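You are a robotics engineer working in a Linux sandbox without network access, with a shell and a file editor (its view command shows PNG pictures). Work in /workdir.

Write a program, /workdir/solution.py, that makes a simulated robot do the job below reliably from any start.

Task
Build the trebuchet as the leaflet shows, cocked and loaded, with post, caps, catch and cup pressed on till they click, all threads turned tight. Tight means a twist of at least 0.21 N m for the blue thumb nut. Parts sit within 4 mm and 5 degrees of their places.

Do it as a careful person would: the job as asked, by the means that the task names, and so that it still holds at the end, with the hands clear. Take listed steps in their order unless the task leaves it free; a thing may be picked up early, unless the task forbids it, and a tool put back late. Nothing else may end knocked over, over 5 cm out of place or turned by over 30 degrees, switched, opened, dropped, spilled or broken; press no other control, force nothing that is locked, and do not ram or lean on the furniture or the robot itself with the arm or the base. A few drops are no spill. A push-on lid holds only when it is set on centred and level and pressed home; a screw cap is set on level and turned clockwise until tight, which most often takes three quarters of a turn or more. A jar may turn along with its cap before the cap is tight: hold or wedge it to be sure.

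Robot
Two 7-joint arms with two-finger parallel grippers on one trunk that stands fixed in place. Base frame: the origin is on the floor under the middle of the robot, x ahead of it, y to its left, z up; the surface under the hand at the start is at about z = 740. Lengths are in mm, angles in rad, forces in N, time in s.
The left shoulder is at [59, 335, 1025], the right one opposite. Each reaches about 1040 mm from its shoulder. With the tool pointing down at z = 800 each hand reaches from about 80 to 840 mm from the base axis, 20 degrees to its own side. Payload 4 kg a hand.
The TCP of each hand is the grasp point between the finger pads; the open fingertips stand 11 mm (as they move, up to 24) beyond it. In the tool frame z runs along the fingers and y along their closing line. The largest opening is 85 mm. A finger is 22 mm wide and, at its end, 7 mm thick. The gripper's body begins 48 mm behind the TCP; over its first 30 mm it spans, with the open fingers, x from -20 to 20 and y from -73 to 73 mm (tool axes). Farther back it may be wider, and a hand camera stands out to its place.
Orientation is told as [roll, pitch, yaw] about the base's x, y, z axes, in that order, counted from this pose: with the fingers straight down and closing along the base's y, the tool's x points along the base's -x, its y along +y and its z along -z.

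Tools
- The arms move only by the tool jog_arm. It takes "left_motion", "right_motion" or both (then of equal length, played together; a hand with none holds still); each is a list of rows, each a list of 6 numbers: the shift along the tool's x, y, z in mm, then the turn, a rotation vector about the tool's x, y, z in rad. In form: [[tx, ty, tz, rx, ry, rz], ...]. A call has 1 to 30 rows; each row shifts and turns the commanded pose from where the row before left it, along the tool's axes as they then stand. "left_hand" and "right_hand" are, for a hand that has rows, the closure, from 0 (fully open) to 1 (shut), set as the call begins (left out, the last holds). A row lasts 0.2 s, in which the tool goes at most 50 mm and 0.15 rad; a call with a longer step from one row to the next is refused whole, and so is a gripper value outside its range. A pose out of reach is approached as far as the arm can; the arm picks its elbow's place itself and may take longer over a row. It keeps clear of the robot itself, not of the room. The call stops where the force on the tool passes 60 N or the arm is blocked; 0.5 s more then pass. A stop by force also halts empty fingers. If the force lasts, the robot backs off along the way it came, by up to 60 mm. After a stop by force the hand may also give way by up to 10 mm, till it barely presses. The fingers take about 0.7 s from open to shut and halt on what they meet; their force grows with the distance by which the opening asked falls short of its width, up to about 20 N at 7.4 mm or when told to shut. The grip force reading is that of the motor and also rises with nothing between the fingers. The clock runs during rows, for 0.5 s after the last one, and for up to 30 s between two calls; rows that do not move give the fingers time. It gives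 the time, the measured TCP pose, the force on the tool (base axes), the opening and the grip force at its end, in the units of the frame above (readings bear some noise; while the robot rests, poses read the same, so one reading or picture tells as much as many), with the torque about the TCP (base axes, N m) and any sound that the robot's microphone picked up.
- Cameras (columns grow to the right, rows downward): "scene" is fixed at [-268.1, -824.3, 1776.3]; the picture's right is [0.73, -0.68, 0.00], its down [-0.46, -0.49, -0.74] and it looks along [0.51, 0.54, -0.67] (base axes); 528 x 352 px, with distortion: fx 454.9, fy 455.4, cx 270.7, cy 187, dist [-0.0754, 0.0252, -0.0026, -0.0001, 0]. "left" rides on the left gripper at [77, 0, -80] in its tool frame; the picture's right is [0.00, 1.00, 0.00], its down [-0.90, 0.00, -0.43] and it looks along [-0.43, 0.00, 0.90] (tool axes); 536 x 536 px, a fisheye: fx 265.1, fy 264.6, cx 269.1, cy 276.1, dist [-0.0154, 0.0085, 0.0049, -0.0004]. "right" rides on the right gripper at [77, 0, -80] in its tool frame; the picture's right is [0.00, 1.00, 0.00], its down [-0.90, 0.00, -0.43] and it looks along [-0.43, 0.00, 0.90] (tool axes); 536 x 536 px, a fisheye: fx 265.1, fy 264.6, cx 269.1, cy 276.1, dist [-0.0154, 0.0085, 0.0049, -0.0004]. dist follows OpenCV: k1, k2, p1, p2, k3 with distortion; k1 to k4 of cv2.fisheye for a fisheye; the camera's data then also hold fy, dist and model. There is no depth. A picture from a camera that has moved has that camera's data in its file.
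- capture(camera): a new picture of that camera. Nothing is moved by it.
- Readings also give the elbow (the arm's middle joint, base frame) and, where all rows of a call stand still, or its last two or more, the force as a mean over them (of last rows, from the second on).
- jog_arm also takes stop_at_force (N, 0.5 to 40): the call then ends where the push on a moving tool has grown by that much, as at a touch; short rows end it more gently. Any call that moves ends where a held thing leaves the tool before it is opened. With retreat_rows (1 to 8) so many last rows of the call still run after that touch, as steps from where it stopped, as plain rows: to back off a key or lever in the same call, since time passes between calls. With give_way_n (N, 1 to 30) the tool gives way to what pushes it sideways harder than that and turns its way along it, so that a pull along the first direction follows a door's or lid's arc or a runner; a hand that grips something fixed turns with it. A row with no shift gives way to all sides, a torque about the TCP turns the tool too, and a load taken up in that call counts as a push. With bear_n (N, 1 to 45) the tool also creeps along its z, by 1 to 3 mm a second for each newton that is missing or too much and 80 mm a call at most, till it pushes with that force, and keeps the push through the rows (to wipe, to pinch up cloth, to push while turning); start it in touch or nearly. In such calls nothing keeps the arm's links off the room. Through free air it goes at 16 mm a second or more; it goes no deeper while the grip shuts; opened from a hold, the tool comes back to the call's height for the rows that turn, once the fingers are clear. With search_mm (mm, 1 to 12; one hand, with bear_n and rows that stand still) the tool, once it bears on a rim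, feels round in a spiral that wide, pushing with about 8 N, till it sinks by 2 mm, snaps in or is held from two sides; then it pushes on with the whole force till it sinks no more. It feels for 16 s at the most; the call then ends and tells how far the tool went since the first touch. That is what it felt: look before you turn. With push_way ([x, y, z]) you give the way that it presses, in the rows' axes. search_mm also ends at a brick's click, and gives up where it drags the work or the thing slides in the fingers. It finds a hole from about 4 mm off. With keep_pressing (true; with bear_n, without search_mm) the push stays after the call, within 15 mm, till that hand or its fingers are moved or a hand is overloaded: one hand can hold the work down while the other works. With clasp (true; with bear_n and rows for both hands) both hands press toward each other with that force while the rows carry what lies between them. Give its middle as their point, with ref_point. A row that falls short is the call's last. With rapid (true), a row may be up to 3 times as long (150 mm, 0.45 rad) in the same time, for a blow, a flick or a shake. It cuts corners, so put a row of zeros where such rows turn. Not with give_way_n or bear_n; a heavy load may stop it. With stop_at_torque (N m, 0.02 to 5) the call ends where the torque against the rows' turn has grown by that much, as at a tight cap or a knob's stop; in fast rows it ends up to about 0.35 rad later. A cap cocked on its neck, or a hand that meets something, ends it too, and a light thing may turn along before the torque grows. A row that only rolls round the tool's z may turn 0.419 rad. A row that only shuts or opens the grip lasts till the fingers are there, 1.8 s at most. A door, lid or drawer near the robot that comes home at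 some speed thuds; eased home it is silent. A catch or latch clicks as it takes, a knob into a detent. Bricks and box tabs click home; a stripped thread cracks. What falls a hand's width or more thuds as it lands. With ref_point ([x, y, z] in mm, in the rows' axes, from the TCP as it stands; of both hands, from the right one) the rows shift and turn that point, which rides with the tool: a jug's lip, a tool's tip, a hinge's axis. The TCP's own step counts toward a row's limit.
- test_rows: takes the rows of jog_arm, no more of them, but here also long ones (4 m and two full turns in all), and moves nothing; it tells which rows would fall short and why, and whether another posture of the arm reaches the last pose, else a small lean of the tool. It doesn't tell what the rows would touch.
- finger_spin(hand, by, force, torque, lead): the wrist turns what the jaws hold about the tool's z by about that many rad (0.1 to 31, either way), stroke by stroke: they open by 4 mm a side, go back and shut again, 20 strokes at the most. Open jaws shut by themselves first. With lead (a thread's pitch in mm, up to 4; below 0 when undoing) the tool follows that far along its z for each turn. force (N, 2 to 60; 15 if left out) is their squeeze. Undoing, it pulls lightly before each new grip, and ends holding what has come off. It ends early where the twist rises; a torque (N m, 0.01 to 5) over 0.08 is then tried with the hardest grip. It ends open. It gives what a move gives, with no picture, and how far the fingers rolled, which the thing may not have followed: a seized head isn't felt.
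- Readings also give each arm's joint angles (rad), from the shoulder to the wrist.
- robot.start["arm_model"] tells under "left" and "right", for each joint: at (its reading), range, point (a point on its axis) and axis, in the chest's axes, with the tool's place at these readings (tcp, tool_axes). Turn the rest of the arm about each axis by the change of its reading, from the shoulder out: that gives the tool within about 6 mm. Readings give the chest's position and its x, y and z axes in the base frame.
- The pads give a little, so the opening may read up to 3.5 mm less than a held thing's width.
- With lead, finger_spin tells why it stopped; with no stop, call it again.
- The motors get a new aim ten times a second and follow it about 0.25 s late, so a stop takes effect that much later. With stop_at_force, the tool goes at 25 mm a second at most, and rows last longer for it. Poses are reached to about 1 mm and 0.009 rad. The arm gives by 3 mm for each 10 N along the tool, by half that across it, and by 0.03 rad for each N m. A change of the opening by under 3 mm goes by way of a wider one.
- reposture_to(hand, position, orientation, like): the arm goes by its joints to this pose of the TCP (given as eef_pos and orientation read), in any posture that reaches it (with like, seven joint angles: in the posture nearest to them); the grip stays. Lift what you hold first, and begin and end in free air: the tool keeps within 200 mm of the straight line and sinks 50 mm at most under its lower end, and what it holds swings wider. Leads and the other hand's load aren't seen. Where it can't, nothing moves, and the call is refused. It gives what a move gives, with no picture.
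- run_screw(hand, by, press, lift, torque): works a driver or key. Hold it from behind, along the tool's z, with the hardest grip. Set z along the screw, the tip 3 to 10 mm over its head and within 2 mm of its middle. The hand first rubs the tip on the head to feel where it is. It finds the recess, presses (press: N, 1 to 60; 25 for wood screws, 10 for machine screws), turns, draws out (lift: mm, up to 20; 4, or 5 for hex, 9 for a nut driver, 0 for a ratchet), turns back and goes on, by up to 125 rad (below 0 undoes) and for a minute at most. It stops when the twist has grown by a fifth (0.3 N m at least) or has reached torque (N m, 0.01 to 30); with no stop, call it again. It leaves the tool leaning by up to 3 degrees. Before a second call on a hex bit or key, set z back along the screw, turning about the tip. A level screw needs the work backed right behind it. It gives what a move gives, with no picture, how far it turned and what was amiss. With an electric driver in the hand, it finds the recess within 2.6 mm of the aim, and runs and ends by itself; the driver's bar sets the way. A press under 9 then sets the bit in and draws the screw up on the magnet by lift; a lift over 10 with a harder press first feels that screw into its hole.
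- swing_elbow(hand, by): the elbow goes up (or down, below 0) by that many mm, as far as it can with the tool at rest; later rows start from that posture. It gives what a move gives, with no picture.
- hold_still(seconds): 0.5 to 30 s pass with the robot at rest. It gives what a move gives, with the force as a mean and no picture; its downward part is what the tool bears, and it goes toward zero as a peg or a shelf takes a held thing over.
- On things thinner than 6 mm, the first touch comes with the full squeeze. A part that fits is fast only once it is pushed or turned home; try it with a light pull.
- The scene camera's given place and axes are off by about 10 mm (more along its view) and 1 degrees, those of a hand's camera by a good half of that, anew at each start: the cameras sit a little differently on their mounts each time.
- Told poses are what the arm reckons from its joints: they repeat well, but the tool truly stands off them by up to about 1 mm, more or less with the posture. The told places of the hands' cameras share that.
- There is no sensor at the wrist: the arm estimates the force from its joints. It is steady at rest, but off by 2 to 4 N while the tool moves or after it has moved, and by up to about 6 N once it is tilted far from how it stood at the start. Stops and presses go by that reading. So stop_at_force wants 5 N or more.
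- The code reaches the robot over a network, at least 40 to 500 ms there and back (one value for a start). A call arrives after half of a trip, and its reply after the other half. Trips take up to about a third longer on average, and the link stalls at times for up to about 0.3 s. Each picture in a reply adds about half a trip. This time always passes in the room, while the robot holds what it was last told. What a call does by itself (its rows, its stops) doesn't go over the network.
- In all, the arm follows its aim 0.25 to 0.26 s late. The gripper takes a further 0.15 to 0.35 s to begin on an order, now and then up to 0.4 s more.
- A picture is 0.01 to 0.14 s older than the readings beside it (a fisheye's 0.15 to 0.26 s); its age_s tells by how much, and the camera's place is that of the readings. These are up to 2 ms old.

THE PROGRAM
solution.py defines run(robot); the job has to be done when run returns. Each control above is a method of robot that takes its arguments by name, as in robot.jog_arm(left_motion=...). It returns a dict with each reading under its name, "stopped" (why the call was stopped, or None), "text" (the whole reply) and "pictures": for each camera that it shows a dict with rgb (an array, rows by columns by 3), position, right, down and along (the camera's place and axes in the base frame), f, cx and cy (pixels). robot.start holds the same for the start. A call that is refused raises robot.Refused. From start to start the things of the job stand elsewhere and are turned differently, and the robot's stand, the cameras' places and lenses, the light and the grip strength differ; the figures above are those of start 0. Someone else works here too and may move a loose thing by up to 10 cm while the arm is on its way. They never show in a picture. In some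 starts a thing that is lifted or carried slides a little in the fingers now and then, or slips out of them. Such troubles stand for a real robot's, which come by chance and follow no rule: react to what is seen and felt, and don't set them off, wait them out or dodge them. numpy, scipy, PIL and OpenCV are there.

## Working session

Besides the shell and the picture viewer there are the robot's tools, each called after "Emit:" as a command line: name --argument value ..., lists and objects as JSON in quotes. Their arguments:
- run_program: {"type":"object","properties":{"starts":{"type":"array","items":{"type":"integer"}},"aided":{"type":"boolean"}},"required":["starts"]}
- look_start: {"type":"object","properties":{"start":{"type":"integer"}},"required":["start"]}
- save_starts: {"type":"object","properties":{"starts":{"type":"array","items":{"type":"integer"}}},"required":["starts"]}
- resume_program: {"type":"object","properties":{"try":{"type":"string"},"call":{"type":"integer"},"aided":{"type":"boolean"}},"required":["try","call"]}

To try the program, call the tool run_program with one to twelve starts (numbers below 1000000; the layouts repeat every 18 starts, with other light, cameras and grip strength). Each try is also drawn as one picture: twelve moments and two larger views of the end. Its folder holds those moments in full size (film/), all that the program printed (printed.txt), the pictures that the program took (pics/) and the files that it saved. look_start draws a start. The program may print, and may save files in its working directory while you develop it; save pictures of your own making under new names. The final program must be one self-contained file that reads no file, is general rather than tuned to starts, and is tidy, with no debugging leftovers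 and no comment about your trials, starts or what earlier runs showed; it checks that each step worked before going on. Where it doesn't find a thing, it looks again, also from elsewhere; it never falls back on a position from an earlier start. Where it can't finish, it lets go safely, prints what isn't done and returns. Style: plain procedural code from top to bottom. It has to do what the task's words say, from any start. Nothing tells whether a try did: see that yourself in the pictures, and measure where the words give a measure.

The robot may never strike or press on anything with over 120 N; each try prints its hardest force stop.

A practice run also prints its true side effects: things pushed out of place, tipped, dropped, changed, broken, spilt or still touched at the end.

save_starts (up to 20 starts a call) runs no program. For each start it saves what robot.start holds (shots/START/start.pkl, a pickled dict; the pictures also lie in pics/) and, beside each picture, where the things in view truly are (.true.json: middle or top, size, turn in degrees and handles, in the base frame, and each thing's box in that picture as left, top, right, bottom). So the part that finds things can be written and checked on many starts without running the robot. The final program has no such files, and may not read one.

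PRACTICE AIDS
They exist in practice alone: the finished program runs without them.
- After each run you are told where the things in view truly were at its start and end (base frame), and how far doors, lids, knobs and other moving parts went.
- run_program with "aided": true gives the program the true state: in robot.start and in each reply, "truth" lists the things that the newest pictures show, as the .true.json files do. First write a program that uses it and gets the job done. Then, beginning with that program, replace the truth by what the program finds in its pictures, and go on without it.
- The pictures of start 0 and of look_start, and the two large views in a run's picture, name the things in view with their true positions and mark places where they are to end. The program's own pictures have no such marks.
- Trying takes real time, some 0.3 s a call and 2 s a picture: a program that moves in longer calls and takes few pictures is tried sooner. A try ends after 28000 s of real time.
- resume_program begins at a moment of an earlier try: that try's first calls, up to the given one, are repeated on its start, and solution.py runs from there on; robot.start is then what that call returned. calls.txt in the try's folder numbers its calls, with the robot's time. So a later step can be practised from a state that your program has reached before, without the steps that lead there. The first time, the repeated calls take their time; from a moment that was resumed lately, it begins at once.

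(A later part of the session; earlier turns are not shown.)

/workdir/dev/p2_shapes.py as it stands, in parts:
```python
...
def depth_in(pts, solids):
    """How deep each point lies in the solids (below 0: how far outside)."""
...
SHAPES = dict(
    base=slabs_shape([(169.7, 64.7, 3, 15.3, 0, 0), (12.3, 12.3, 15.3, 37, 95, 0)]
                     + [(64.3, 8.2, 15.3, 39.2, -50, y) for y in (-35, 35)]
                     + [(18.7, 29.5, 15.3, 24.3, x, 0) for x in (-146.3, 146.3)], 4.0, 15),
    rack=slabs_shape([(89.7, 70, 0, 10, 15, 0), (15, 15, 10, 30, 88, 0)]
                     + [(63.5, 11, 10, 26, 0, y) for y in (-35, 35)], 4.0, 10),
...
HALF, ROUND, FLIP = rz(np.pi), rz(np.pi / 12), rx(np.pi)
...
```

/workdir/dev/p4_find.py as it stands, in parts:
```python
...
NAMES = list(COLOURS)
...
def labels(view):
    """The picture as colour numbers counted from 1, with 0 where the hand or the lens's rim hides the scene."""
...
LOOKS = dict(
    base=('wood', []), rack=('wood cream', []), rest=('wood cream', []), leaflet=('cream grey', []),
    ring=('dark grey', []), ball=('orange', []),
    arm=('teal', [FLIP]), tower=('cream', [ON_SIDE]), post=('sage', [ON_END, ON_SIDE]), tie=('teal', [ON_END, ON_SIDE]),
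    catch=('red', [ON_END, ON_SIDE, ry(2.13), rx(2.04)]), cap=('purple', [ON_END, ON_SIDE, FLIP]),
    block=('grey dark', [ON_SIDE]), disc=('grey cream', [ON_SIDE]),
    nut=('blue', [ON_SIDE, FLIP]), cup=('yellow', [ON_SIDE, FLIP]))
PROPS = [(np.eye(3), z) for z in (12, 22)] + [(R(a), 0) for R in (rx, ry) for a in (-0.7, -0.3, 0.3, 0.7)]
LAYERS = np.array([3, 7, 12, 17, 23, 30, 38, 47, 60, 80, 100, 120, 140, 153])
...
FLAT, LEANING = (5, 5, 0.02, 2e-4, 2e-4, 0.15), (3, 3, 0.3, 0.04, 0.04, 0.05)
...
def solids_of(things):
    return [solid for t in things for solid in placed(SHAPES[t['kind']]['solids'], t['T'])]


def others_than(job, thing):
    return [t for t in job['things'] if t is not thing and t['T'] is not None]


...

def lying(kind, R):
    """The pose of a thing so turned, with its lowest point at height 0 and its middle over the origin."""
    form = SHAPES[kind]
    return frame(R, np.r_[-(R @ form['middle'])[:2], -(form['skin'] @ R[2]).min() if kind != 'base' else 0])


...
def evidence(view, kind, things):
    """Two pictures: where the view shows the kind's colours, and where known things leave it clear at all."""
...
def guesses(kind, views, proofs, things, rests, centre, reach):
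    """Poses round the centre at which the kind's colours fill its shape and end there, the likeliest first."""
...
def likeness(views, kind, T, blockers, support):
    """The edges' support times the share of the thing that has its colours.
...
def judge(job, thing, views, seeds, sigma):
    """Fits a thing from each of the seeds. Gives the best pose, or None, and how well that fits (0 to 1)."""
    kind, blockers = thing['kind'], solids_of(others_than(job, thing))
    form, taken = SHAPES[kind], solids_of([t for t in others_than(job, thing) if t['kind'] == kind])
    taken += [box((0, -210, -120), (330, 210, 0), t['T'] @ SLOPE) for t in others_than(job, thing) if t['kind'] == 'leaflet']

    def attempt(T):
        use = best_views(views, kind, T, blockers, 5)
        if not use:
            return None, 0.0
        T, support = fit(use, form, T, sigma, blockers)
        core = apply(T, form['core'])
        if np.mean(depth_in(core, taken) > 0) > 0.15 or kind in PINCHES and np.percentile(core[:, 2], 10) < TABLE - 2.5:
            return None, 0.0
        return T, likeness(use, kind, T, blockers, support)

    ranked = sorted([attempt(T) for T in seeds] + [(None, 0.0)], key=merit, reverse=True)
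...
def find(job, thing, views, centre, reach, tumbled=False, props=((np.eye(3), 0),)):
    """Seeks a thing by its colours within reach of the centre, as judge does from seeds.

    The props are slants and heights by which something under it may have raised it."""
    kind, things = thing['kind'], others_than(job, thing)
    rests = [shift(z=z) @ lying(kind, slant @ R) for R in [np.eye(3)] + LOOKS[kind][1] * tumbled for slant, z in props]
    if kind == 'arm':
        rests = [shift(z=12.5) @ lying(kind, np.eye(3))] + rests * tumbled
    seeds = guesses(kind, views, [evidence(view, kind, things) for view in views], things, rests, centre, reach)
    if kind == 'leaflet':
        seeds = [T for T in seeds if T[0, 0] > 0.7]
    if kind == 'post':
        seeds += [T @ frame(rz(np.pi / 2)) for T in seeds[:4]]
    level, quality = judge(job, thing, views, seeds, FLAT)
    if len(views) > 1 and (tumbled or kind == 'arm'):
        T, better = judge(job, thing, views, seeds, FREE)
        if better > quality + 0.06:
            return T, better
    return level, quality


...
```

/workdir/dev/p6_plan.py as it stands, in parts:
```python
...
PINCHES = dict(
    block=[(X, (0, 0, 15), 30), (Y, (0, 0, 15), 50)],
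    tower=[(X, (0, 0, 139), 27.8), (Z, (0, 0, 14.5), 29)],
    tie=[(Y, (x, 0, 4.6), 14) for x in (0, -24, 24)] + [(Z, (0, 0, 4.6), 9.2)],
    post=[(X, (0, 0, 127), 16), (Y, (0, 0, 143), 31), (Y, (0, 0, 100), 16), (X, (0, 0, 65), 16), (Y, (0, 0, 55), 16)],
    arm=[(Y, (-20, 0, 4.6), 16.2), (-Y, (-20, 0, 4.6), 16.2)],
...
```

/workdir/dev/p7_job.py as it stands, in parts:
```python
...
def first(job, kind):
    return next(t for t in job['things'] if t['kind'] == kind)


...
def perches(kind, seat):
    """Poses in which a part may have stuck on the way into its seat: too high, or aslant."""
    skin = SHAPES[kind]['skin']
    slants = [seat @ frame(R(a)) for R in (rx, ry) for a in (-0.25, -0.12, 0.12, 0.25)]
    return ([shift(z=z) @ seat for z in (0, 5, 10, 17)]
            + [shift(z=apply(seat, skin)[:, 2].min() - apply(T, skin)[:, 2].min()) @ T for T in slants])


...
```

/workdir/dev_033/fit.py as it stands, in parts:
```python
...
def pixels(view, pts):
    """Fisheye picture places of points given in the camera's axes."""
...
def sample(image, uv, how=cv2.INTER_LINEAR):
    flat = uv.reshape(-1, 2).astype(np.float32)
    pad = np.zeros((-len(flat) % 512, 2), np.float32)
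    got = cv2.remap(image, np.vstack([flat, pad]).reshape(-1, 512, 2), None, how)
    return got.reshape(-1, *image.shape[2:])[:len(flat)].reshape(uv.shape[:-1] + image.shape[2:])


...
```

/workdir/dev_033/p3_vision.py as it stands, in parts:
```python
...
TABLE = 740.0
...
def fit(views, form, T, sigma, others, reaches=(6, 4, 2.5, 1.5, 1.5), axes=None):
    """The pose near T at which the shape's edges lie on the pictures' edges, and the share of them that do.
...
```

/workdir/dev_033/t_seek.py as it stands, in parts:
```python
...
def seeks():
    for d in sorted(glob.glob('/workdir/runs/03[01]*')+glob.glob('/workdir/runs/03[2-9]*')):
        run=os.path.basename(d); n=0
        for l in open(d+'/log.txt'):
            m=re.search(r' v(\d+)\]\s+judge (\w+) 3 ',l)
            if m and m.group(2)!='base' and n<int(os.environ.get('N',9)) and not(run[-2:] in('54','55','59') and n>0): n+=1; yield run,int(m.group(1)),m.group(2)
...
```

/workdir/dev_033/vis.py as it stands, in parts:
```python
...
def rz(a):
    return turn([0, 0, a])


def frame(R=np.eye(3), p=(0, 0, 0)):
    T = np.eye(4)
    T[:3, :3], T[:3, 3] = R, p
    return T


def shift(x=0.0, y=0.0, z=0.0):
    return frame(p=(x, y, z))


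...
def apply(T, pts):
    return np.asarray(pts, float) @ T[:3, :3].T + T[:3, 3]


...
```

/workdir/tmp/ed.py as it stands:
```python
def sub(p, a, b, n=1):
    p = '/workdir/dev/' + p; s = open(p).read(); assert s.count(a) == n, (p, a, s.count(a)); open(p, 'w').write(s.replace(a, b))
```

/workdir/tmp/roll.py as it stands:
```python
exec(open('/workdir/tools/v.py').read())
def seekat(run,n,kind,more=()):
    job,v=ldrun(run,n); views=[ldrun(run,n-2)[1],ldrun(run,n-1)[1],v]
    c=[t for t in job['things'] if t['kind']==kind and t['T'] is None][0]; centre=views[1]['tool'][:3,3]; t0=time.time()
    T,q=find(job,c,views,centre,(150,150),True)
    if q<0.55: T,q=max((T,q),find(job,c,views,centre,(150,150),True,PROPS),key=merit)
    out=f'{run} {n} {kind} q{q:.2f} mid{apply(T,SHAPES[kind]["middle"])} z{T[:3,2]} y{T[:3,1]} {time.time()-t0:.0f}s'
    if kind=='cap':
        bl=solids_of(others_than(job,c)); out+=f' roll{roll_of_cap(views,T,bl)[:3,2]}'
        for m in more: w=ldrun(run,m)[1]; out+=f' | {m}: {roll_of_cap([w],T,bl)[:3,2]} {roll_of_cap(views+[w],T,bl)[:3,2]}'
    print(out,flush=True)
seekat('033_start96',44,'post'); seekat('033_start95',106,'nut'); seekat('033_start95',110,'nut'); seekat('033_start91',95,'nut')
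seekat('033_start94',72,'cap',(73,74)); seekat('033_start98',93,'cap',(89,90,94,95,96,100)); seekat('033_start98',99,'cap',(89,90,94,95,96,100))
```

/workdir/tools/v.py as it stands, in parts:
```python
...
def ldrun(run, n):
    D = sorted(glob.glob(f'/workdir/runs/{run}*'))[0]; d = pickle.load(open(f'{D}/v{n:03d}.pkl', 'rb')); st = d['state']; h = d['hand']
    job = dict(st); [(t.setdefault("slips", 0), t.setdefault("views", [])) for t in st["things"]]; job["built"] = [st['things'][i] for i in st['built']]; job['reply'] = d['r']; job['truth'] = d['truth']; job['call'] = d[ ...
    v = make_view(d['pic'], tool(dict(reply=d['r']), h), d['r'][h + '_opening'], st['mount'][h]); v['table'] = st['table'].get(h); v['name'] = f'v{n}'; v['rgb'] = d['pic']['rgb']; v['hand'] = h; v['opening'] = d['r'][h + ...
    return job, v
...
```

```bash
cd /workdir; python3 - <<'E'
exec(open('/workdir/tmp/ed.py').read())
sub('p4_find.py', '''        core = apply(T, form['core'])
        if np.mean(depth_in(core, taken) > 0) > 0.15 or kind in PINCHES and np.percentile(core[:, 2], 10) < TABLE - 2.5:
            return None, 0.0
        return T, likeness(use, kind, T, blockers, support)
''', '''        if np.mean(depth_in(apply(T, form['core']), taken) > 0) > 0.15:
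            return None, 0.0
        return T, likeness(use, kind, T, blockers, support) * np.clip(1.2 - (floor - lowest(kind, T)) / 5, 0, 1)
''')
sub('p4_find.py', '''if t['kind'] == 'leaflet']

''', '''if t['kind'] == 'leaflet']
    floor = min([TABLE] + [lowest(kind, T) for T in seeds])

''')
sub('p4_find.py', '''    """Fits a thing from each of the seeds. Gives the best pose, or None, and how well that fits (0 to 1)."""
''', '''    """Fits a thing from each of the seeds. Gives the best pose, or None, and how well that fits (0 to 1).

    It can't be where another of its kind is, behind the leaflet or sunk into the table."""
''')
sub('p4_find.py', '''def lying(kind, R):
    """The pose of a thing so turned, with its lowest point at height 0 and its middle over the origin."""
    form = SHAPES[kind]
    return frame(R, np.r_[-(R @ form['middle'])[:2], -(form['skin'] @ R[2]).min() if kind != 'base' else 0])
''', '''def lowest(kind, T):
    return apply(T, SHAPES[kind]['skin'])[:, 2].min()


def lying(kind, R):
    """The pose of a thing so turned, with its lowest point at height 0 and its middle over the origin."""
    return frame(R, np.r_[-(R @ SHAPES[kind]['middle'])[:2], -lowest(kind, frame(R)) if kind != 'base' else 0])
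''')
sub('p7_job.py', '''    skin = SHAPES[kind]['skin']
    slants = [seat @ frame(R(a)) for R in (rx, ry) for a in (-0.25, -0.12, 0.12, 0.25)]
    return ([shift(z=z) @ seat for z in (0, 5, 10, 17)]
            + [shift(z=apply(seat, skin)[:, 2].min() - apply(T, skin)[:, 2].min()) @ T for T in slants])
''', '''    slants = [seat @ frame(R(a)) for R in (rx, ry) for a in (-0.25, -0.12, 0.12, 0.25)]
    return [shift(z=z) @ seat for z in (0, 5, 10, 17)] + [shift(z=lowest(kind, seat) - lowest(kind, T)) @ T for T in slants]
''')
E
python3 tmp/roll.py | cut -c1-130; (N=2 python3 dev/t_seek.py 0 > tmp/s0.txt & N=2 python3 dev/t_seek.py 1 > tmp/s1.txt; wait); sort tmp/s0.txt tmp/s1.txt | uniq
```

```text
033_start96 44 post q0.73 mid[486.66  23.   748.01] z[-0.76 -0.65 -0.  ] y[-0. -0.  1.] 3s
033_start95 106 nut q0.45 mid[ 465.37 -101.2   747.15] z[-0.  0.  1.] y[ 0.  1. -0.] 2s
033_start95 110 nut q0.31 mid[ 464.13 -101.19  743.65] z[ 0.03 -0.05  1.  ] y[0.   1.   0.04] 3s
033_start91 95 nut q0.82 mid[ 500.8  -243.05  747.15] z[ 0. -0.  1.] y[0. 1. 0.] 1s
033_start94 72 cap q0.69 mid[406.37 -61.89 747.1 ] z[-0.13 -0.99  0.  ] y[-0.  0.  1.] 1s roll[ 0. -0. -1.] | 73: [ 0. -0. -1.] [ 
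033_start98 93 cap q0.59 mid[617.16 233.52 762.7 ] z[-0.  0.  1.] y[-0.87  0.5  -0.  ] 1s roll[-0.87  0.5  -0.  ] | 89: [ 0. -0. -
033_start98 99 cap q0.61 mid[617.03 233.2  763.13] z[ 0.03 -0.04 -1.  ] y[ 0.87 -0.49  0.05] 4s roll[-0.87  0.49 -0.05] | 89: [ 0.Traceback (most recent call last):
  File "/workdir/dev/t_seek.py", line 9, in <module>
    S=[s for s in seeks() if len(sys.argv)<3 or any(k in s[0]+s[2] for k in sys.argv[2:])]
                  ~~~~~^^
  File "/workdir/dev/t_seek.py", line 6, in seeks
    for l in open(d+'/log.txt'):
             ~~~~^^^^^^^^^^^^^^
FileNotFoundError: [Errno 2] No such file or directory: '/workdir/runs/034_start88/log.txt'
Traceback (most recent call last):
  File "/workdir/dev/t_seek.py", line 9, in <module>
    S=[s for s in seeks() if len(sys.argv)<3 or any(k in s[0]+s[2] for k in sys.argv[2:])]
                  ~~~~~^^
  File "/workdir/dev/t_seek.py", line 6, in seeks
    for l in open(d+'/log.txt'):
             ~~~~^^^^^^^^^^^^^^
FileNotFoundError: [Errno 2] No such file or directory: '/workdir/runs/034_start88/log.txt'
```

```bash
cd /workdir; sed -i "s#for d in sorted(glob.glob('/workdir/runs/03\[01\]\*')+glob.glob('/workdir/runs/03\[2-9\]\*')):#for d in sorted(os.path.dirname(f) for f in glob.glob('/workdir/runs/0[3-9]*/log.txt')):#" dev/t_seek.py; cat > tmp/n2.py <<'E'
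exec(open('/workdir/tools/v.py').read())
for n in (106,110):
    run='033_start95'; job,v=ldrun(run,n); views=[ldrun(run,n-2)[1],ldrun(run,n-1)[1],v]; c=first(job,'nut'); c['T']=None
    th=others_than(job,c); bl=solids_of(th)
    rests=[lying('nut',R) for R in [np.eye(3)]+LOOKS['nut'][1]]
    seeds=guesses('nut',views,[evidence(w,'nut',th) for w in views],th,rests,views[1]['tool'][:3,3],(150,150))
    for T in seeds+[frame(FLIP,(464.4,-101.5,754.3))]:
        U,s=fit(views,SHAPES['nut'],T,FLAT,bl); print(n,apply(T,SHAPES['nut']['middle']),T[2,2].round(),round(s,2),round(likeness(views,'nut',U,bl,s),2), apply(U,SHAPES['nut']['middle']))
    for w in views:
        l=sample(labels(w),pixels(w,apply(U,SHAPES['nut']['core'])),cv2.INTER_NEAREST); print({(['-']+NAMES)[k]:int((l==k).sum()) for k in set(l)})
E
python3 tmp/n2.py
```

```text
106 [474.7  -94.3  754.53] 0.0 0.38 0.16 [473.36 -98.41 754.53]
106 [ 477.7  -103.3   754.53] 0.0 0.41 0.19 [ 475.12 -102.29  754.53]
106 [468.7  -91.3  754.53] 0.0 0.3 0.14 [467.03 -93.58 754.53]
106 [ 468.7  -103.3   747.15] 1.0 0.7 0.34 [ 465.39 -101.12  747.15]
106 [ 474.7  -109.3   754.53] 0.0 0.31 0.11 [ 473.48 -106.55  754.53]
106 [ 474.7  -100.3   754.53] 0.0 0.41 0.17 [472.84 -99.71 754.53]
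106 [474.7  -97.3  754.53] 0.0 0.4 0.15 [471.04 -99.91 754.53]
106 [459.7  -91.3  754.53] 0.0 0.36 0.12 [466.58 -92.45 754.53]
106 [468.7  -94.3  754.53] 0.0 0.32 0.1 [466.03 -96.88 754.53]
106 [477.7  -97.3  747.15] -1.0 0.29 0.1 [474.   -98.8  747.15]
106 [ 464.4  -101.5   747.15] -1.0 0.87 0.74 [ 464.36 -101.36  747.15]
{'table': 3, 'grey': 9, 'dark': 1, 'cream': 5, 'wood': 15, 'orange': 1, 'yellow': 36, 'blue': 50}
{'purple': 120}
{'table': 11, 'grey': 8, 'dark': 2, 'sage': 3, 'cream': 5, 'wood': 21, 'yellow': 30, 'blue': 40}
110 [ 469.9  -111.5   754.53] 0.0 0.27 0.12 [ 469.06 -109.76  754.53]
110 [ 451.9  -105.5   754.53] 0.0 0.25 0.12 [ 454.38 -105.39  754.53]
110 [ 457.9  -111.5   754.53] 0.0 0.2 0.06 [ 456.13 -110.32  754.53]
110 [475.9  -99.5  754.53] 0.0 0.26 0.07 [ 475.8  -101.96  754.53]
110 [454.9  -93.5  754.53] 0.0 0.24 0.1 [455.31 -96.49 754.53]
110 [463.9  -90.5  754.53] 0.0 0.28 0.08 [465.69 -94.17 754.53]
110 [ 466.9  -102.5   747.15] 1.0 0.65 0.25 [ 464.44 -101.57  747.15]
110 [ 469.9  -111.5   754.53] 0.0 0.23 0.09 [ 469.72 -111.08  754.53]
110 [ 454.9  -102.5   754.53] 0.0 0.25 0.11 [ 456.28 -104.56  754.53]
110 [ 451.9  -102.5   754.53] 0.0 0.21 0.08 [450.08 -98.22 754.53]
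110 [ 464.4  -101.5   747.15] -1.0 0.93 0.89 [ 464.34 -101.46  747.15]
{'table': 4, 'grey': 6, 'dark': 5, 'cream': 9, 'wood': 12, 'yellow': 33, 'blue': 51}
{'table': 10, 'grey': 5, 'dark': 3, 'sage': 1, 'cream': 5, 'wood': 15, 'yellow': 37, 'blue': 44}
{'table': 7, 'grey': 13, 'dark': 3, 'sage': 1, 'cream': 10, 'wood': 18, 'yellow': 30, 'blue': 38}
```

```bash
cd /workdir; python3 - <<'E'
exec(open('/workdir/tmp/ed.py').read())
sub('p4_find.py', '''    if kind == 'post':
        seeds += [T @ frame(rz(np.pi / 2)) for T in seeds[:4]]
''', '''    if tumbled and kind in TWINS:
        seeds += [T @ TWINS[kind] for T in seeds]
''')
sub('p4_find.py', '''PROPS = [''', '''# Turns that change a thing so little that only its edges tell.
TWINS = dict(post=frame(rz(np.pi / 2)), nut=frame(FLIP, (0, 0, 14.3)))
PROPS = [''')
E
python3 tmp/roll.py | cut -c1-130 | head -4; (N=2 python3 dev/t_seek.py 0 > tmp/s0.txt & N=2 python3 dev/t_seek.py 1 > tmp/s1.txt; wait); sort tmp/s0.txt tmp/s1.txt | uniq
```

```text
033_start96 44 post q0.73 mid[486.66  23.   748.01] z[-0.76 -0.65 -0.  ] y[-0. -0.  1.] 4s
033_start95 106 nut q0.82 mid[ 464.36 -101.39  747.15] z[-0.  0. -1.] y[ 0. -1. -0.] 1s
033_start95 110 nut q0.89 mid[ 464.34 -101.46  747.15] z[-0.  0. -1.] y[ 0. -1. -0.] 2s
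033_start91 95 nut q0.82 mid[ 500.8  -243.05  747.15] z[ 0. -0.  1.] y[0. 1. 0.] 2s
0_45 24 block  | q0.68 t0/0 e1.0 1s | q0.67 t1/0 e1.4 2s
0_52 52 catch  | q0.76 t0/0 e1.0 1s | q0.79 t2/0 e1.5 3s
0_52 65 cap  | q0.75 t0/180 e0.7 1s | q0.78 t2/180 e0.9 2s
1_54 19 block  | q0.67 t0/0 e0.6 2s | q0.64 t0/0 e1.6 2s
1_55 28 tower  | q0.24 t0/16 e13.5 8s | q0.65 t16/16 e0.7 6s
1_56 51 catch  | q0.78 t0/0 e0.7 1s | q0.83 t2/0 e0.7 3s
1_56 68 disc  | q0.77 t0/0 e0.7 1s | q0.77 t2/0 e1.2 2s
1_57 23 block  | q0.73 t5/90 e1.9 2s | q0.33 t103/90 e19.6 2s
1_57 62 cap  | q0.55 t90/180 e0.5 2s | q0.56 t107/180 e2.5 3s
1_58 17 block  | q0.84 t0/0 e0.8 1s | q0.51 t0/0 e12.1 2s
1_58 52 block  | q0.82 t0/0 e0.5 1s | q0.54 t0/0 e12.1 2s
1_59 49 tie  | q0.71 t53/46 e0.5 3s | q0.70 t52/46 e0.5 4s
1_60 47 arm  | q0.53 t0/2 e2.4 14s | q0.03 t180/2 e65.2 7s
1_60 50 arm  | q0.66 t2/2 e1.2 12s | q0.65 t2/2 e1.2 10s
1_62 19 block  | q0.80 t0/0 e1.2 1s | q0.66 t7/0 e2.2 2s
1_62 24 block  | q0.78 t0/0 e1.4 1s | q0.75 t1/0 e2.1 2s
1_63 21 block  | q0.71 t0/0 e0.4 1s | q0.65 t2/0 e1.1 2s
1_63 31 block  | q0.71 t0/180 e0.5 1s | q0.70 t1/180 e0.6 2s
1_64 21 block  | q0.70 t0/0 e0.6 2s | q0.62 t13/0 e4.3 2s
1_64 44 tie  | q0.79 t0/0 e0.8 1s | q0.75 t17/0 e2.8 3s
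1_66 51 tie  | q0.96 t6/0 e0.6 1s | q0.95 t7/0 e0.7 3s
1_66 88 disc  | q0.78 t0/0 e0.6 1s | q0.81 t2/0 e0.5 2s
1_70 38 tie  | q0.85 t0/0 e1.4 1s | q0.79 t17/0 e2.4 3s
1_70 47 tie  | q0.84 t0/0 e0.7 2s | q0.84 t6/0 e0.2 4s
2_62 78 disc  | q0.76 t0/0 e1.3 1s | q0.75 t1/0 e1.6 2s
2_73 50 arm  | q0.51 t0/0 e1.4 12s | q0.05 t180/0 e147.6 7s
2_73 50 arm  | q0.51 t0/0 e1.4 13s | q0.05 t180/0 e147.6 7s
2_79 19 block  | q0.80 t0/0 e1.1 1s | q0.81 t1/0 e1.4 2s
2_87 85 cup  | q0.92 t0/None e-1.0 1s | q0.87 t1/None e-1.0 2s
2_87 85 cup  | q0.92 t0/None e-1.0 2s | q0.87 t1/None e-1.0 3s
3_88 63 disc  | q0.78 t0/0 e0.6 1s | q0.80 t2/0 e1.0 2s
3_88 63 disc  | q0.78 t0/0 e0.6 2s | q0.80 t2/0 e1.0 2s
3_89 19 block  | q0.66 t0/0 e0.2 1s | q0.67 t0/0 e1.0 2s
3_89 19 block  | q0.66 t0/0 e0.2 1s | q0.67 t0/0 e1.0 3s
3_90 24 block  | q0.78 t0/0 e0.2 1s | q0.78 t0/0 e1.0 3s
3_91 43 post  | q0.54 t0/0 e0.7 5s | q0.26 t0/0 e22.6 8s
3_91 43 post  | q0.54 t0/0 e0.7 6s | q0.26 t0/0 e22.6 9s
3_92 45 post  | q0.66 t0/0 e0.3 2s | q0.36 t0/0 e22.2 7s
3_93 32 tower  | q0.44 t5/11 e5.7 5s | q0.44 t5/11 e6.8 10s
3_93 32 tower  | q0.44 t5/11 e5.7 5s | q0.44 t5/11 e6.8 9s
3_94 36 tie  | q0.83 t0/0 e1.1 1s | q0.81 t4/0 e0.6 3s
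3_95 50 post  | q0.24 t90/106 e15.7 7s | q0.73 t106/106 e0.2 8s
3_95 50 post  | q0.24 t90/106 e15.7 7s | q0.73 t106/106 e0.2 9s
3_96 44 post  | q0.73 t90/90 e1.9 4s | q0.66 t90/90 e3.1 6s
3_96 44 post  | q0.73 t90/90 e1.9 5s | q0.66 t90/90 e3.1 8s
3_97 40 tie  | q0.89 t7/0 e1.9 2s | q0.92 t8/0 e1.9 3s
3_97 40 tie  | q0.89 t7/0 e1.9 2s | q0.92 t8/0 e1.9 5s
3_98 39 tie  | q0.97 t6/0 e0.9 1s | q0.98 t6/0 e0.9 4s
3_98 39 tie  | q0.97 t6/0 e0.9 2s | q0.98 t6/0 e0.9 3s
3_99 40 tower  | q0.71 t96/95 e1.8 4s | q0.71 t96/95 e1.8 6s
```

```bash
cd /workdir; ls; cat tools/mk.sh; wc -l dev/p*.py
```

```text
dev
dev_029
dev_030
dev_031
dev_033
pics
runs
shots
solution.py
start0
tmp
tools
#!/bin/bash
cd /workdir; cat dev/p[1-9]_*.py > solution.py
for f in "$@"; do cat dev/$f.py >> solution.py; done
python3 -m pyflakes solution.py 2>/dev/null; python3 -c "import ast;ast.parse(open('/workdir/solution.py').read())"; wc -l solution.py
   73 dev/p1_geo.py
  185 dev/p2_shapes.py
  202 dev/p3_vision.py
  287 dev/p4_find.py
  225 dev/p5_move.py
  159 dev/p6_plan.py
  524 dev/p7_job.py
 1655 total
```

```bash
cd /workdir; cat dev/p1_geo.py dev/p2_shapes.py
```

```text
"""Builds the trebuchet of the leaflet, one hand at a time, from what the two hand cameras show.

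Lengths are in mm and angles in rad. A pose is a 4 x 4 matrix; a thing's origin is the middle of its underside.
"""
from contextlib import suppress
from functools import cache

import cv2
import numpy as np
from scipy.spatial.transform import Rotation


# ---------------------------------------------------------------- geometry
def turn(vec):
    return cv2.Rodrigues(np.array(vec, float))[0]


def rx(a):
    return turn([a, 0, 0])


def ry(a):
    return turn([0, a, 0])


def rz(a):
    return turn([0, 0, a])


def frame(R=np.eye(3), p=(0, 0, 0)):
    T = np.eye(4)
    T[:3, :3], T[:3, 3] = R, p
    return T


def shift(x=0.0, y=0.0, z=0.0):
    return frame(p=(x, y, z))


def inv(T):
    return frame(T[:3, :3].T, -T[:3, :3].T @ T[:3, 3])


def apply(T, pts):
    return np.asarray(pts, float) @ T[:3, :3].T + T[:3, 3]


def length(v):
    return np.linalg.norm(v, axis=-1)


def unit(v):
    v = np.asarray(v, float)
    return v / (length(v)[..., None] + 1e-12)


def wrap(a):
    return (a + np.pi) % (2 * np.pi) - np.pi


def rotvec(R):
    return Rotation.from_matrix(R).as_rotvec()


def nudge(T, d):
    """T turned by d[3:] about its own origin and shifted by d[:3], both in the outer axes."""
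    return frame(turn(d[3:]) @ T[:3, :3], T[:3, 3] + d[:3])


def grid(*axes):
    return np.stack(np.meshgrid(*axes, indexing='ij'), -1)


# ---------------------------------------------------------------- shapes
# A shape has points along its edges, rods and balls whose outline depends on the view, and solids (boxes or upright
# cylinders) that hide and collide. Its core points lie inside the solids and its skin points on them. It is sought
# by its colour up to the height top.
XZ = frame(rx(np.pi / 2))
YZ = frame(np.array([[0, 0, 1.0], [1, 0, 0], [0, 1, 0]]))
SLOPE = frame(ry(-1.055), (0, 0, 4))


def box(lo, hi, T=np.eye(4)):
    lo, hi = np.array(lo, float), np.array(hi, float)
    return T @ shift(*(lo + hi) / 2), np.abs(hi - lo) / 2, False


def slab(hx, hy, z0, z1, x=0.0, y=0.0):
    return box((x - hx, y - hy, z0), (x + hx, y + hy, z1))


def drum(r, z0, z1, x=0.0, T=np.eye(4)):
    return box((x - r, -r, z0), (x + r, r, z1), T)[:2] + (True,)


def placed(solids, T):
    return [(T @ S, half, is_round) for S, half, is_round in solids]


def solid_points(solids, gap, inset=None):
    """Points on the solids, or with an inset, in them."""
    out = []
    for S, half, is_round in solids:
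        half = half if inset is None else np.maximum(half - inset, 1e-3)
        counts = np.ceil(2 * half / gap - 0.01).astype(int) + 1
        p = grid(*[np.linspace(-1, 1, n) if n > 1 else [0.0] for n in counts]).reshape(-1, 3)
        if inset is None:
            p = p[np.abs(p).max(1) == 1]
        if is_round:
            p[:, :2] *= (np.abs(p[:, :2]).max(1) / (length(p[:, :2]) + 1e-9))[:, None]
        out.append(apply(S, p * half))
    return np.vstack(out)


def depth_in(pts, solids):
    """How deep each point lies in the solids (below 0: how far outside)."""
    best = np.full(len(pts), -np.inf)
    for S, half, is_round in solids:
        p = np.abs((pts - S[:3, 3]) @ S[:3, :3])
        if is_round:
            p[:, :2] = length(p[:, :2])[:, None]
        best = np.maximum(best, (half - p).min(1))
    return best


def shape(lines, solids, rods=(), gap=1.5, top=np.inf):
    pts, tan = [np.zeros((0, 3))], [np.zeros((0, 3))]
    for line in lines:
        for a, b in zip(line[:-1], line[1:]):
            n = max(1, int(length(b - a) / gap + 0.13))
            pts.append(a + np.outer((np.arange(n) + 0.5) / n, b - a))
            tan.append(np.tile(unit(b - a), (n, 1)))
    skin = solid_points(solids, 1.4)
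    core = solid_points(solids, 2.5 * gap, 2.5)
    core = np.random.default_rng(0).permutation(core[core[:, 2] < top])[:120]
    return dict(pts=np.vstack(pts), tan=np.vstack(tan), rods=list(rods), solids=solids, skin=skin, core=core, top=top,
                middle=(skin.min(0) + skin.max(0)) / 2, radius=length(np.ptp(skin, axis=0)) / 2)


def loop(poly, z, T=np.eye(4)):
    return apply(T, [(x, y, z) for x, y in list(poly) + [poly[0]]])


def oblong(hx, hy, x=0.0, y=0.0):
    return [(x - hx, y - hy), (x + hx, y - hy), (x + hx, y + hy), (x - hx, y + hy)]


def circle(r, x=0.0):
    n = max(12, int(r * 4))
    r = r / np.cos(np.pi / n)
    return [(x + r * np.cos(a), r * np.sin(a)) for a in np.arange(n) * 2 * np.pi / n]


def mirrored(half):
    return half + [(-x, z) for x, z in half[::-1]]


def prism(poly, z0, z1, T=np.eye(4)):
    return [loop(poly, z0, T), loop(poly, z1, T)] + [apply(T, [(x, y, z0), (x, y, z1)]) for x, y in poly]


def slabs_shape(slabs, gap, top=np.inf):
    lines = [line for hx, hy, z0, z1, x, y in slabs for line in prism(oblong(hx, hy, x, y), z0, z1)]
    return shape(lines, [slab(*s) for s in slabs], gap=gap, top=top)


def tower_shape():
    def leg(z):
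        return 33.9 - 27.1 * (z - 30) / 101

    lines = prism(mirrored([(59.5, 0), (59.5, 26), (56.5, 29), (leg(29) + 5, 29), (leg(131.4) + 5, 131.4), (13.9, 131.4),
                            (13.9, 160), (5.4, 160), (4.4, 158), (4.4, 146)]), -4.1, 4.1, XZ)
    for z0, z1 in ((29, 75), (84, 131.4)):
        lines += [loop(mirrored([(leg(z0) - 5, z0), (leg(z1) - 5, z1)]), y, XZ) for y in (-4.1, 4.1)]
    solids = [slab(59.5, 4.1, 0, 29), slab(13.9, 4.1, 131.4, 146), slab(18, 4.1, 75, 84)]
    for s in (-1, 1):
        solids += [slab(4.6, 4.1, 146, 160, s * 9.3), drum(2.6, 29, 48, s * 51.2),
                   box((-4.8, -4.1, 0), (4.8, 4.1, 106), frame(ry(-s * 0.262), (s * 33.9, 0, 30)))]
        lines.append(loop(circle(1.8, s * 51.2), 48))
    return shape(lines, solids, [((s * 51.2, 0, 29), (s * 51.2, 0, 46), 2.55) for s in (-1, 1)], gap=2.0)


def post_shape():
    lines = prism(mirrored([(8, 0), (8, 131.4), (15.5, 131.4), (15.5, 154.5), (10.2, 154.5), (9.2, 152.5), (9.2, 145)]),
                  -8, 8, YZ)
    return shape(lines, [slab(8, 8, 0, 131.4), slab(8, 15.5, 131.4, 145)]
                 + [slab(8, 2.9, 145, 154.5, 0, y) for y in (-12.6, 12.6)])


def arm_shape():
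    axle = shift(-65, 0, 4.6) @ XZ
    lines = [np.array([(-140.3, y, z), (140.3, y, z)]) for y in (-8.1, 8.1) for z in (0, 9.2)]
    lines += [np.array([(x, -8.1, 4.6), (x, 8.1, 4.6)]) for x in (-144.3, 144.3)]
    lines += [loop(circle(r, x), z) for r, x, z in
              ((13.65, -130, 12.3), (3.5, -130, 55), (4, -130, 12.3), (3, 135.3, 18.4), (3.7, 135.3, 9.2))]
    lines += [loop(circle(r), s * y, axle) for r, y in ((3.7, 46.8), (4.8, 28.7)) for s in (-1, 1)]
    solids = [slab(143.3, 8.1, 0, 9.2), drum(3.7, -46.8, 46.8, 0, axle), drum(4.8, -28.7, 28.7, 0, axle),
              drum(13.65, 9.2, 12.3, -130), drum(4, 9.2, 54.5, -130), drum(3.7, 9.2, 17.4, 135.3)]
    rods = [((-130, 0, 12.3), (-130, 0, 54), 4), ((135.3, 0, 9.2), (135.3, 0, 17.4), 3.7)]
    rods += [((-65, s * y0, 4.6), (-65, s * y1, 4.6), r) for s in (-1, 1)
             for y0, y1, r in ((8.1, 28.7, 4.8), (28.7, 46.8, 3.7))]
    return shape(lines, solids, rods, gap=2.0)


def saddle_lines(hx, hy, notch, notch_top, top, T):
    """Edges of a hollow cover with a notch in its two broad sides."""
    poly = mirrored([(notch, notch_top), (notch, 0), (hx, 0), (hx, top)])
    return [loop(poly, y, T) for y in (-hy, hy)] + [apply(T, [(x, z, -hy), (x, z, hy)]) for x in (-hx, hx) for z in (0, top)]


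def round_shape(rims, r, z0, z1, foot=()):
    return shape([loop(circle(q), z) for q, z in rims + [(r, z0), (r, z1)]], [drum(r, z0, z1), *foot],
                 [((0, 0, z0), (0, 0, z1), r)])


SHAPES = dict(
    base=slabs_shape([(169.7, 64.7, 3, 15.3, 0, 0), (12.3, 12.3, 15.3, 37, 95, 0)]
                     + [(64.3, 8.2, 15.3, 39.2, -50, y) for y in (-35, 35)]
                     + [(18.7, 29.5, 15.3, 24.3, x, 0) for x in (-146.3, 146.3)], 4.0, 15),
    rack=slabs_shape([(89.7, 70, 0, 10, 15, 0), (15, 15, 10, 30, 88, 0)]
                     + [(63.5, 11, 10, 26, 0, y) for y in (-35, 35)], 4.0, 10),
    rest=slabs_shape([(6, 25, 0, 12, x, 0) for x in (-100, 100)] + [(94, 6, 0, 3, 0, 0)], 2.0),
    block=slabs_shape([(14.7, 24.7, 0, 29.7, 0, 0)], 1.5),
    tower=tower_shape(),
    tie=shape(prism(oblong(43.8, 6.85), 0, 9.2) + [loop(circle(3.6, x), z) for x in (-35, 35) for z in (0, 9.2)],
              [slab(43.8, 6.85, 0, 9.2)]),
    post=post_shape(),
    arm=arm_shape(),
    catch=shape(saddle_lines(18.7, 11.25, 10.2, 11, 14.7, YZ) + prism(oblong(2.6, 11.6), 14.7, 28.6),
                [slab(11.25, 18.7, 0, 14.7), slab(2.6, 11.6, 14.7, 28.6)]),
    cap=shape(saddle_lines(17.2, 7.1, 6, 10.9, 14.8, XZ), [slab(17.2, 7.1, 0, 14.8)]),
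    disc=round_shape([(5.1, 0), (5.1, 9)], 19.5, 0, 9),
    nut=round_shape([(4.4, 0), (8.25, 0.6), (4.2, 14.3)], 14.55, 3.9, 14.3, [drum(8.25, 0, 3.9)]),
    cup=round_shape([(20.8, 28.5)], 24.3, 11, 28.5, [drum(15, 0, 11)]),
    ball=shape([], [drum(r, 26 - z, 26 + z) for r, z in ((25.2, 5), (23, 11), (19, 17), (13, 22), (3, 25.8))],
               [((0, 0, 26), (0, 0, 26), 25.8)]),
    ring=shape([loop(circle(r), 4) for r in (20, 12)], [drum(20, 0, 8)]),
    leaflet=shape([apply(SLOPE, [(150, -210, 0), (0, -210, 0), (0, 210, 0), (150, 210, 0)])],
                  [box((0, -210, -8), (330, 210, 0), SLOPE)], gap=6.0, top=62),
)


def symmetries(kind, *turns):
    """All the ways of turning a thing about its middle that these turns give, each leaving it as it was."""
    group = [np.eye(3)]
    for R in group:
        group += [R @ S for S in turns if all(np.abs(R @ S - Q).max() > 0.01 for Q in group)]
    middle = np.array([0, 0, SHAPES[kind]['middle'][2]])
    return np.array([frame(R, middle - R @ middle) for R in group])


HALF, ROUND, FLIP = rz(np.pi), rz(np.pi / 12), rx(np.pi)
ALIKE = {kind: symmetries(kind, *turns) for kind, turns in dict(
    base=[], rack=[], rest=[HALF], leaflet=[], arm=[], tower=[HALF], post=[HALF], catch=[HALF], cap=[HALF], tie=[HALF, FLIP],
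    block=[HALF, ry(np.pi / 2)], disc=[ROUND, FLIP], nut=[ROUND], ring=[ROUND], cup=[ROUND], ball=[ROUND]).items()}
```

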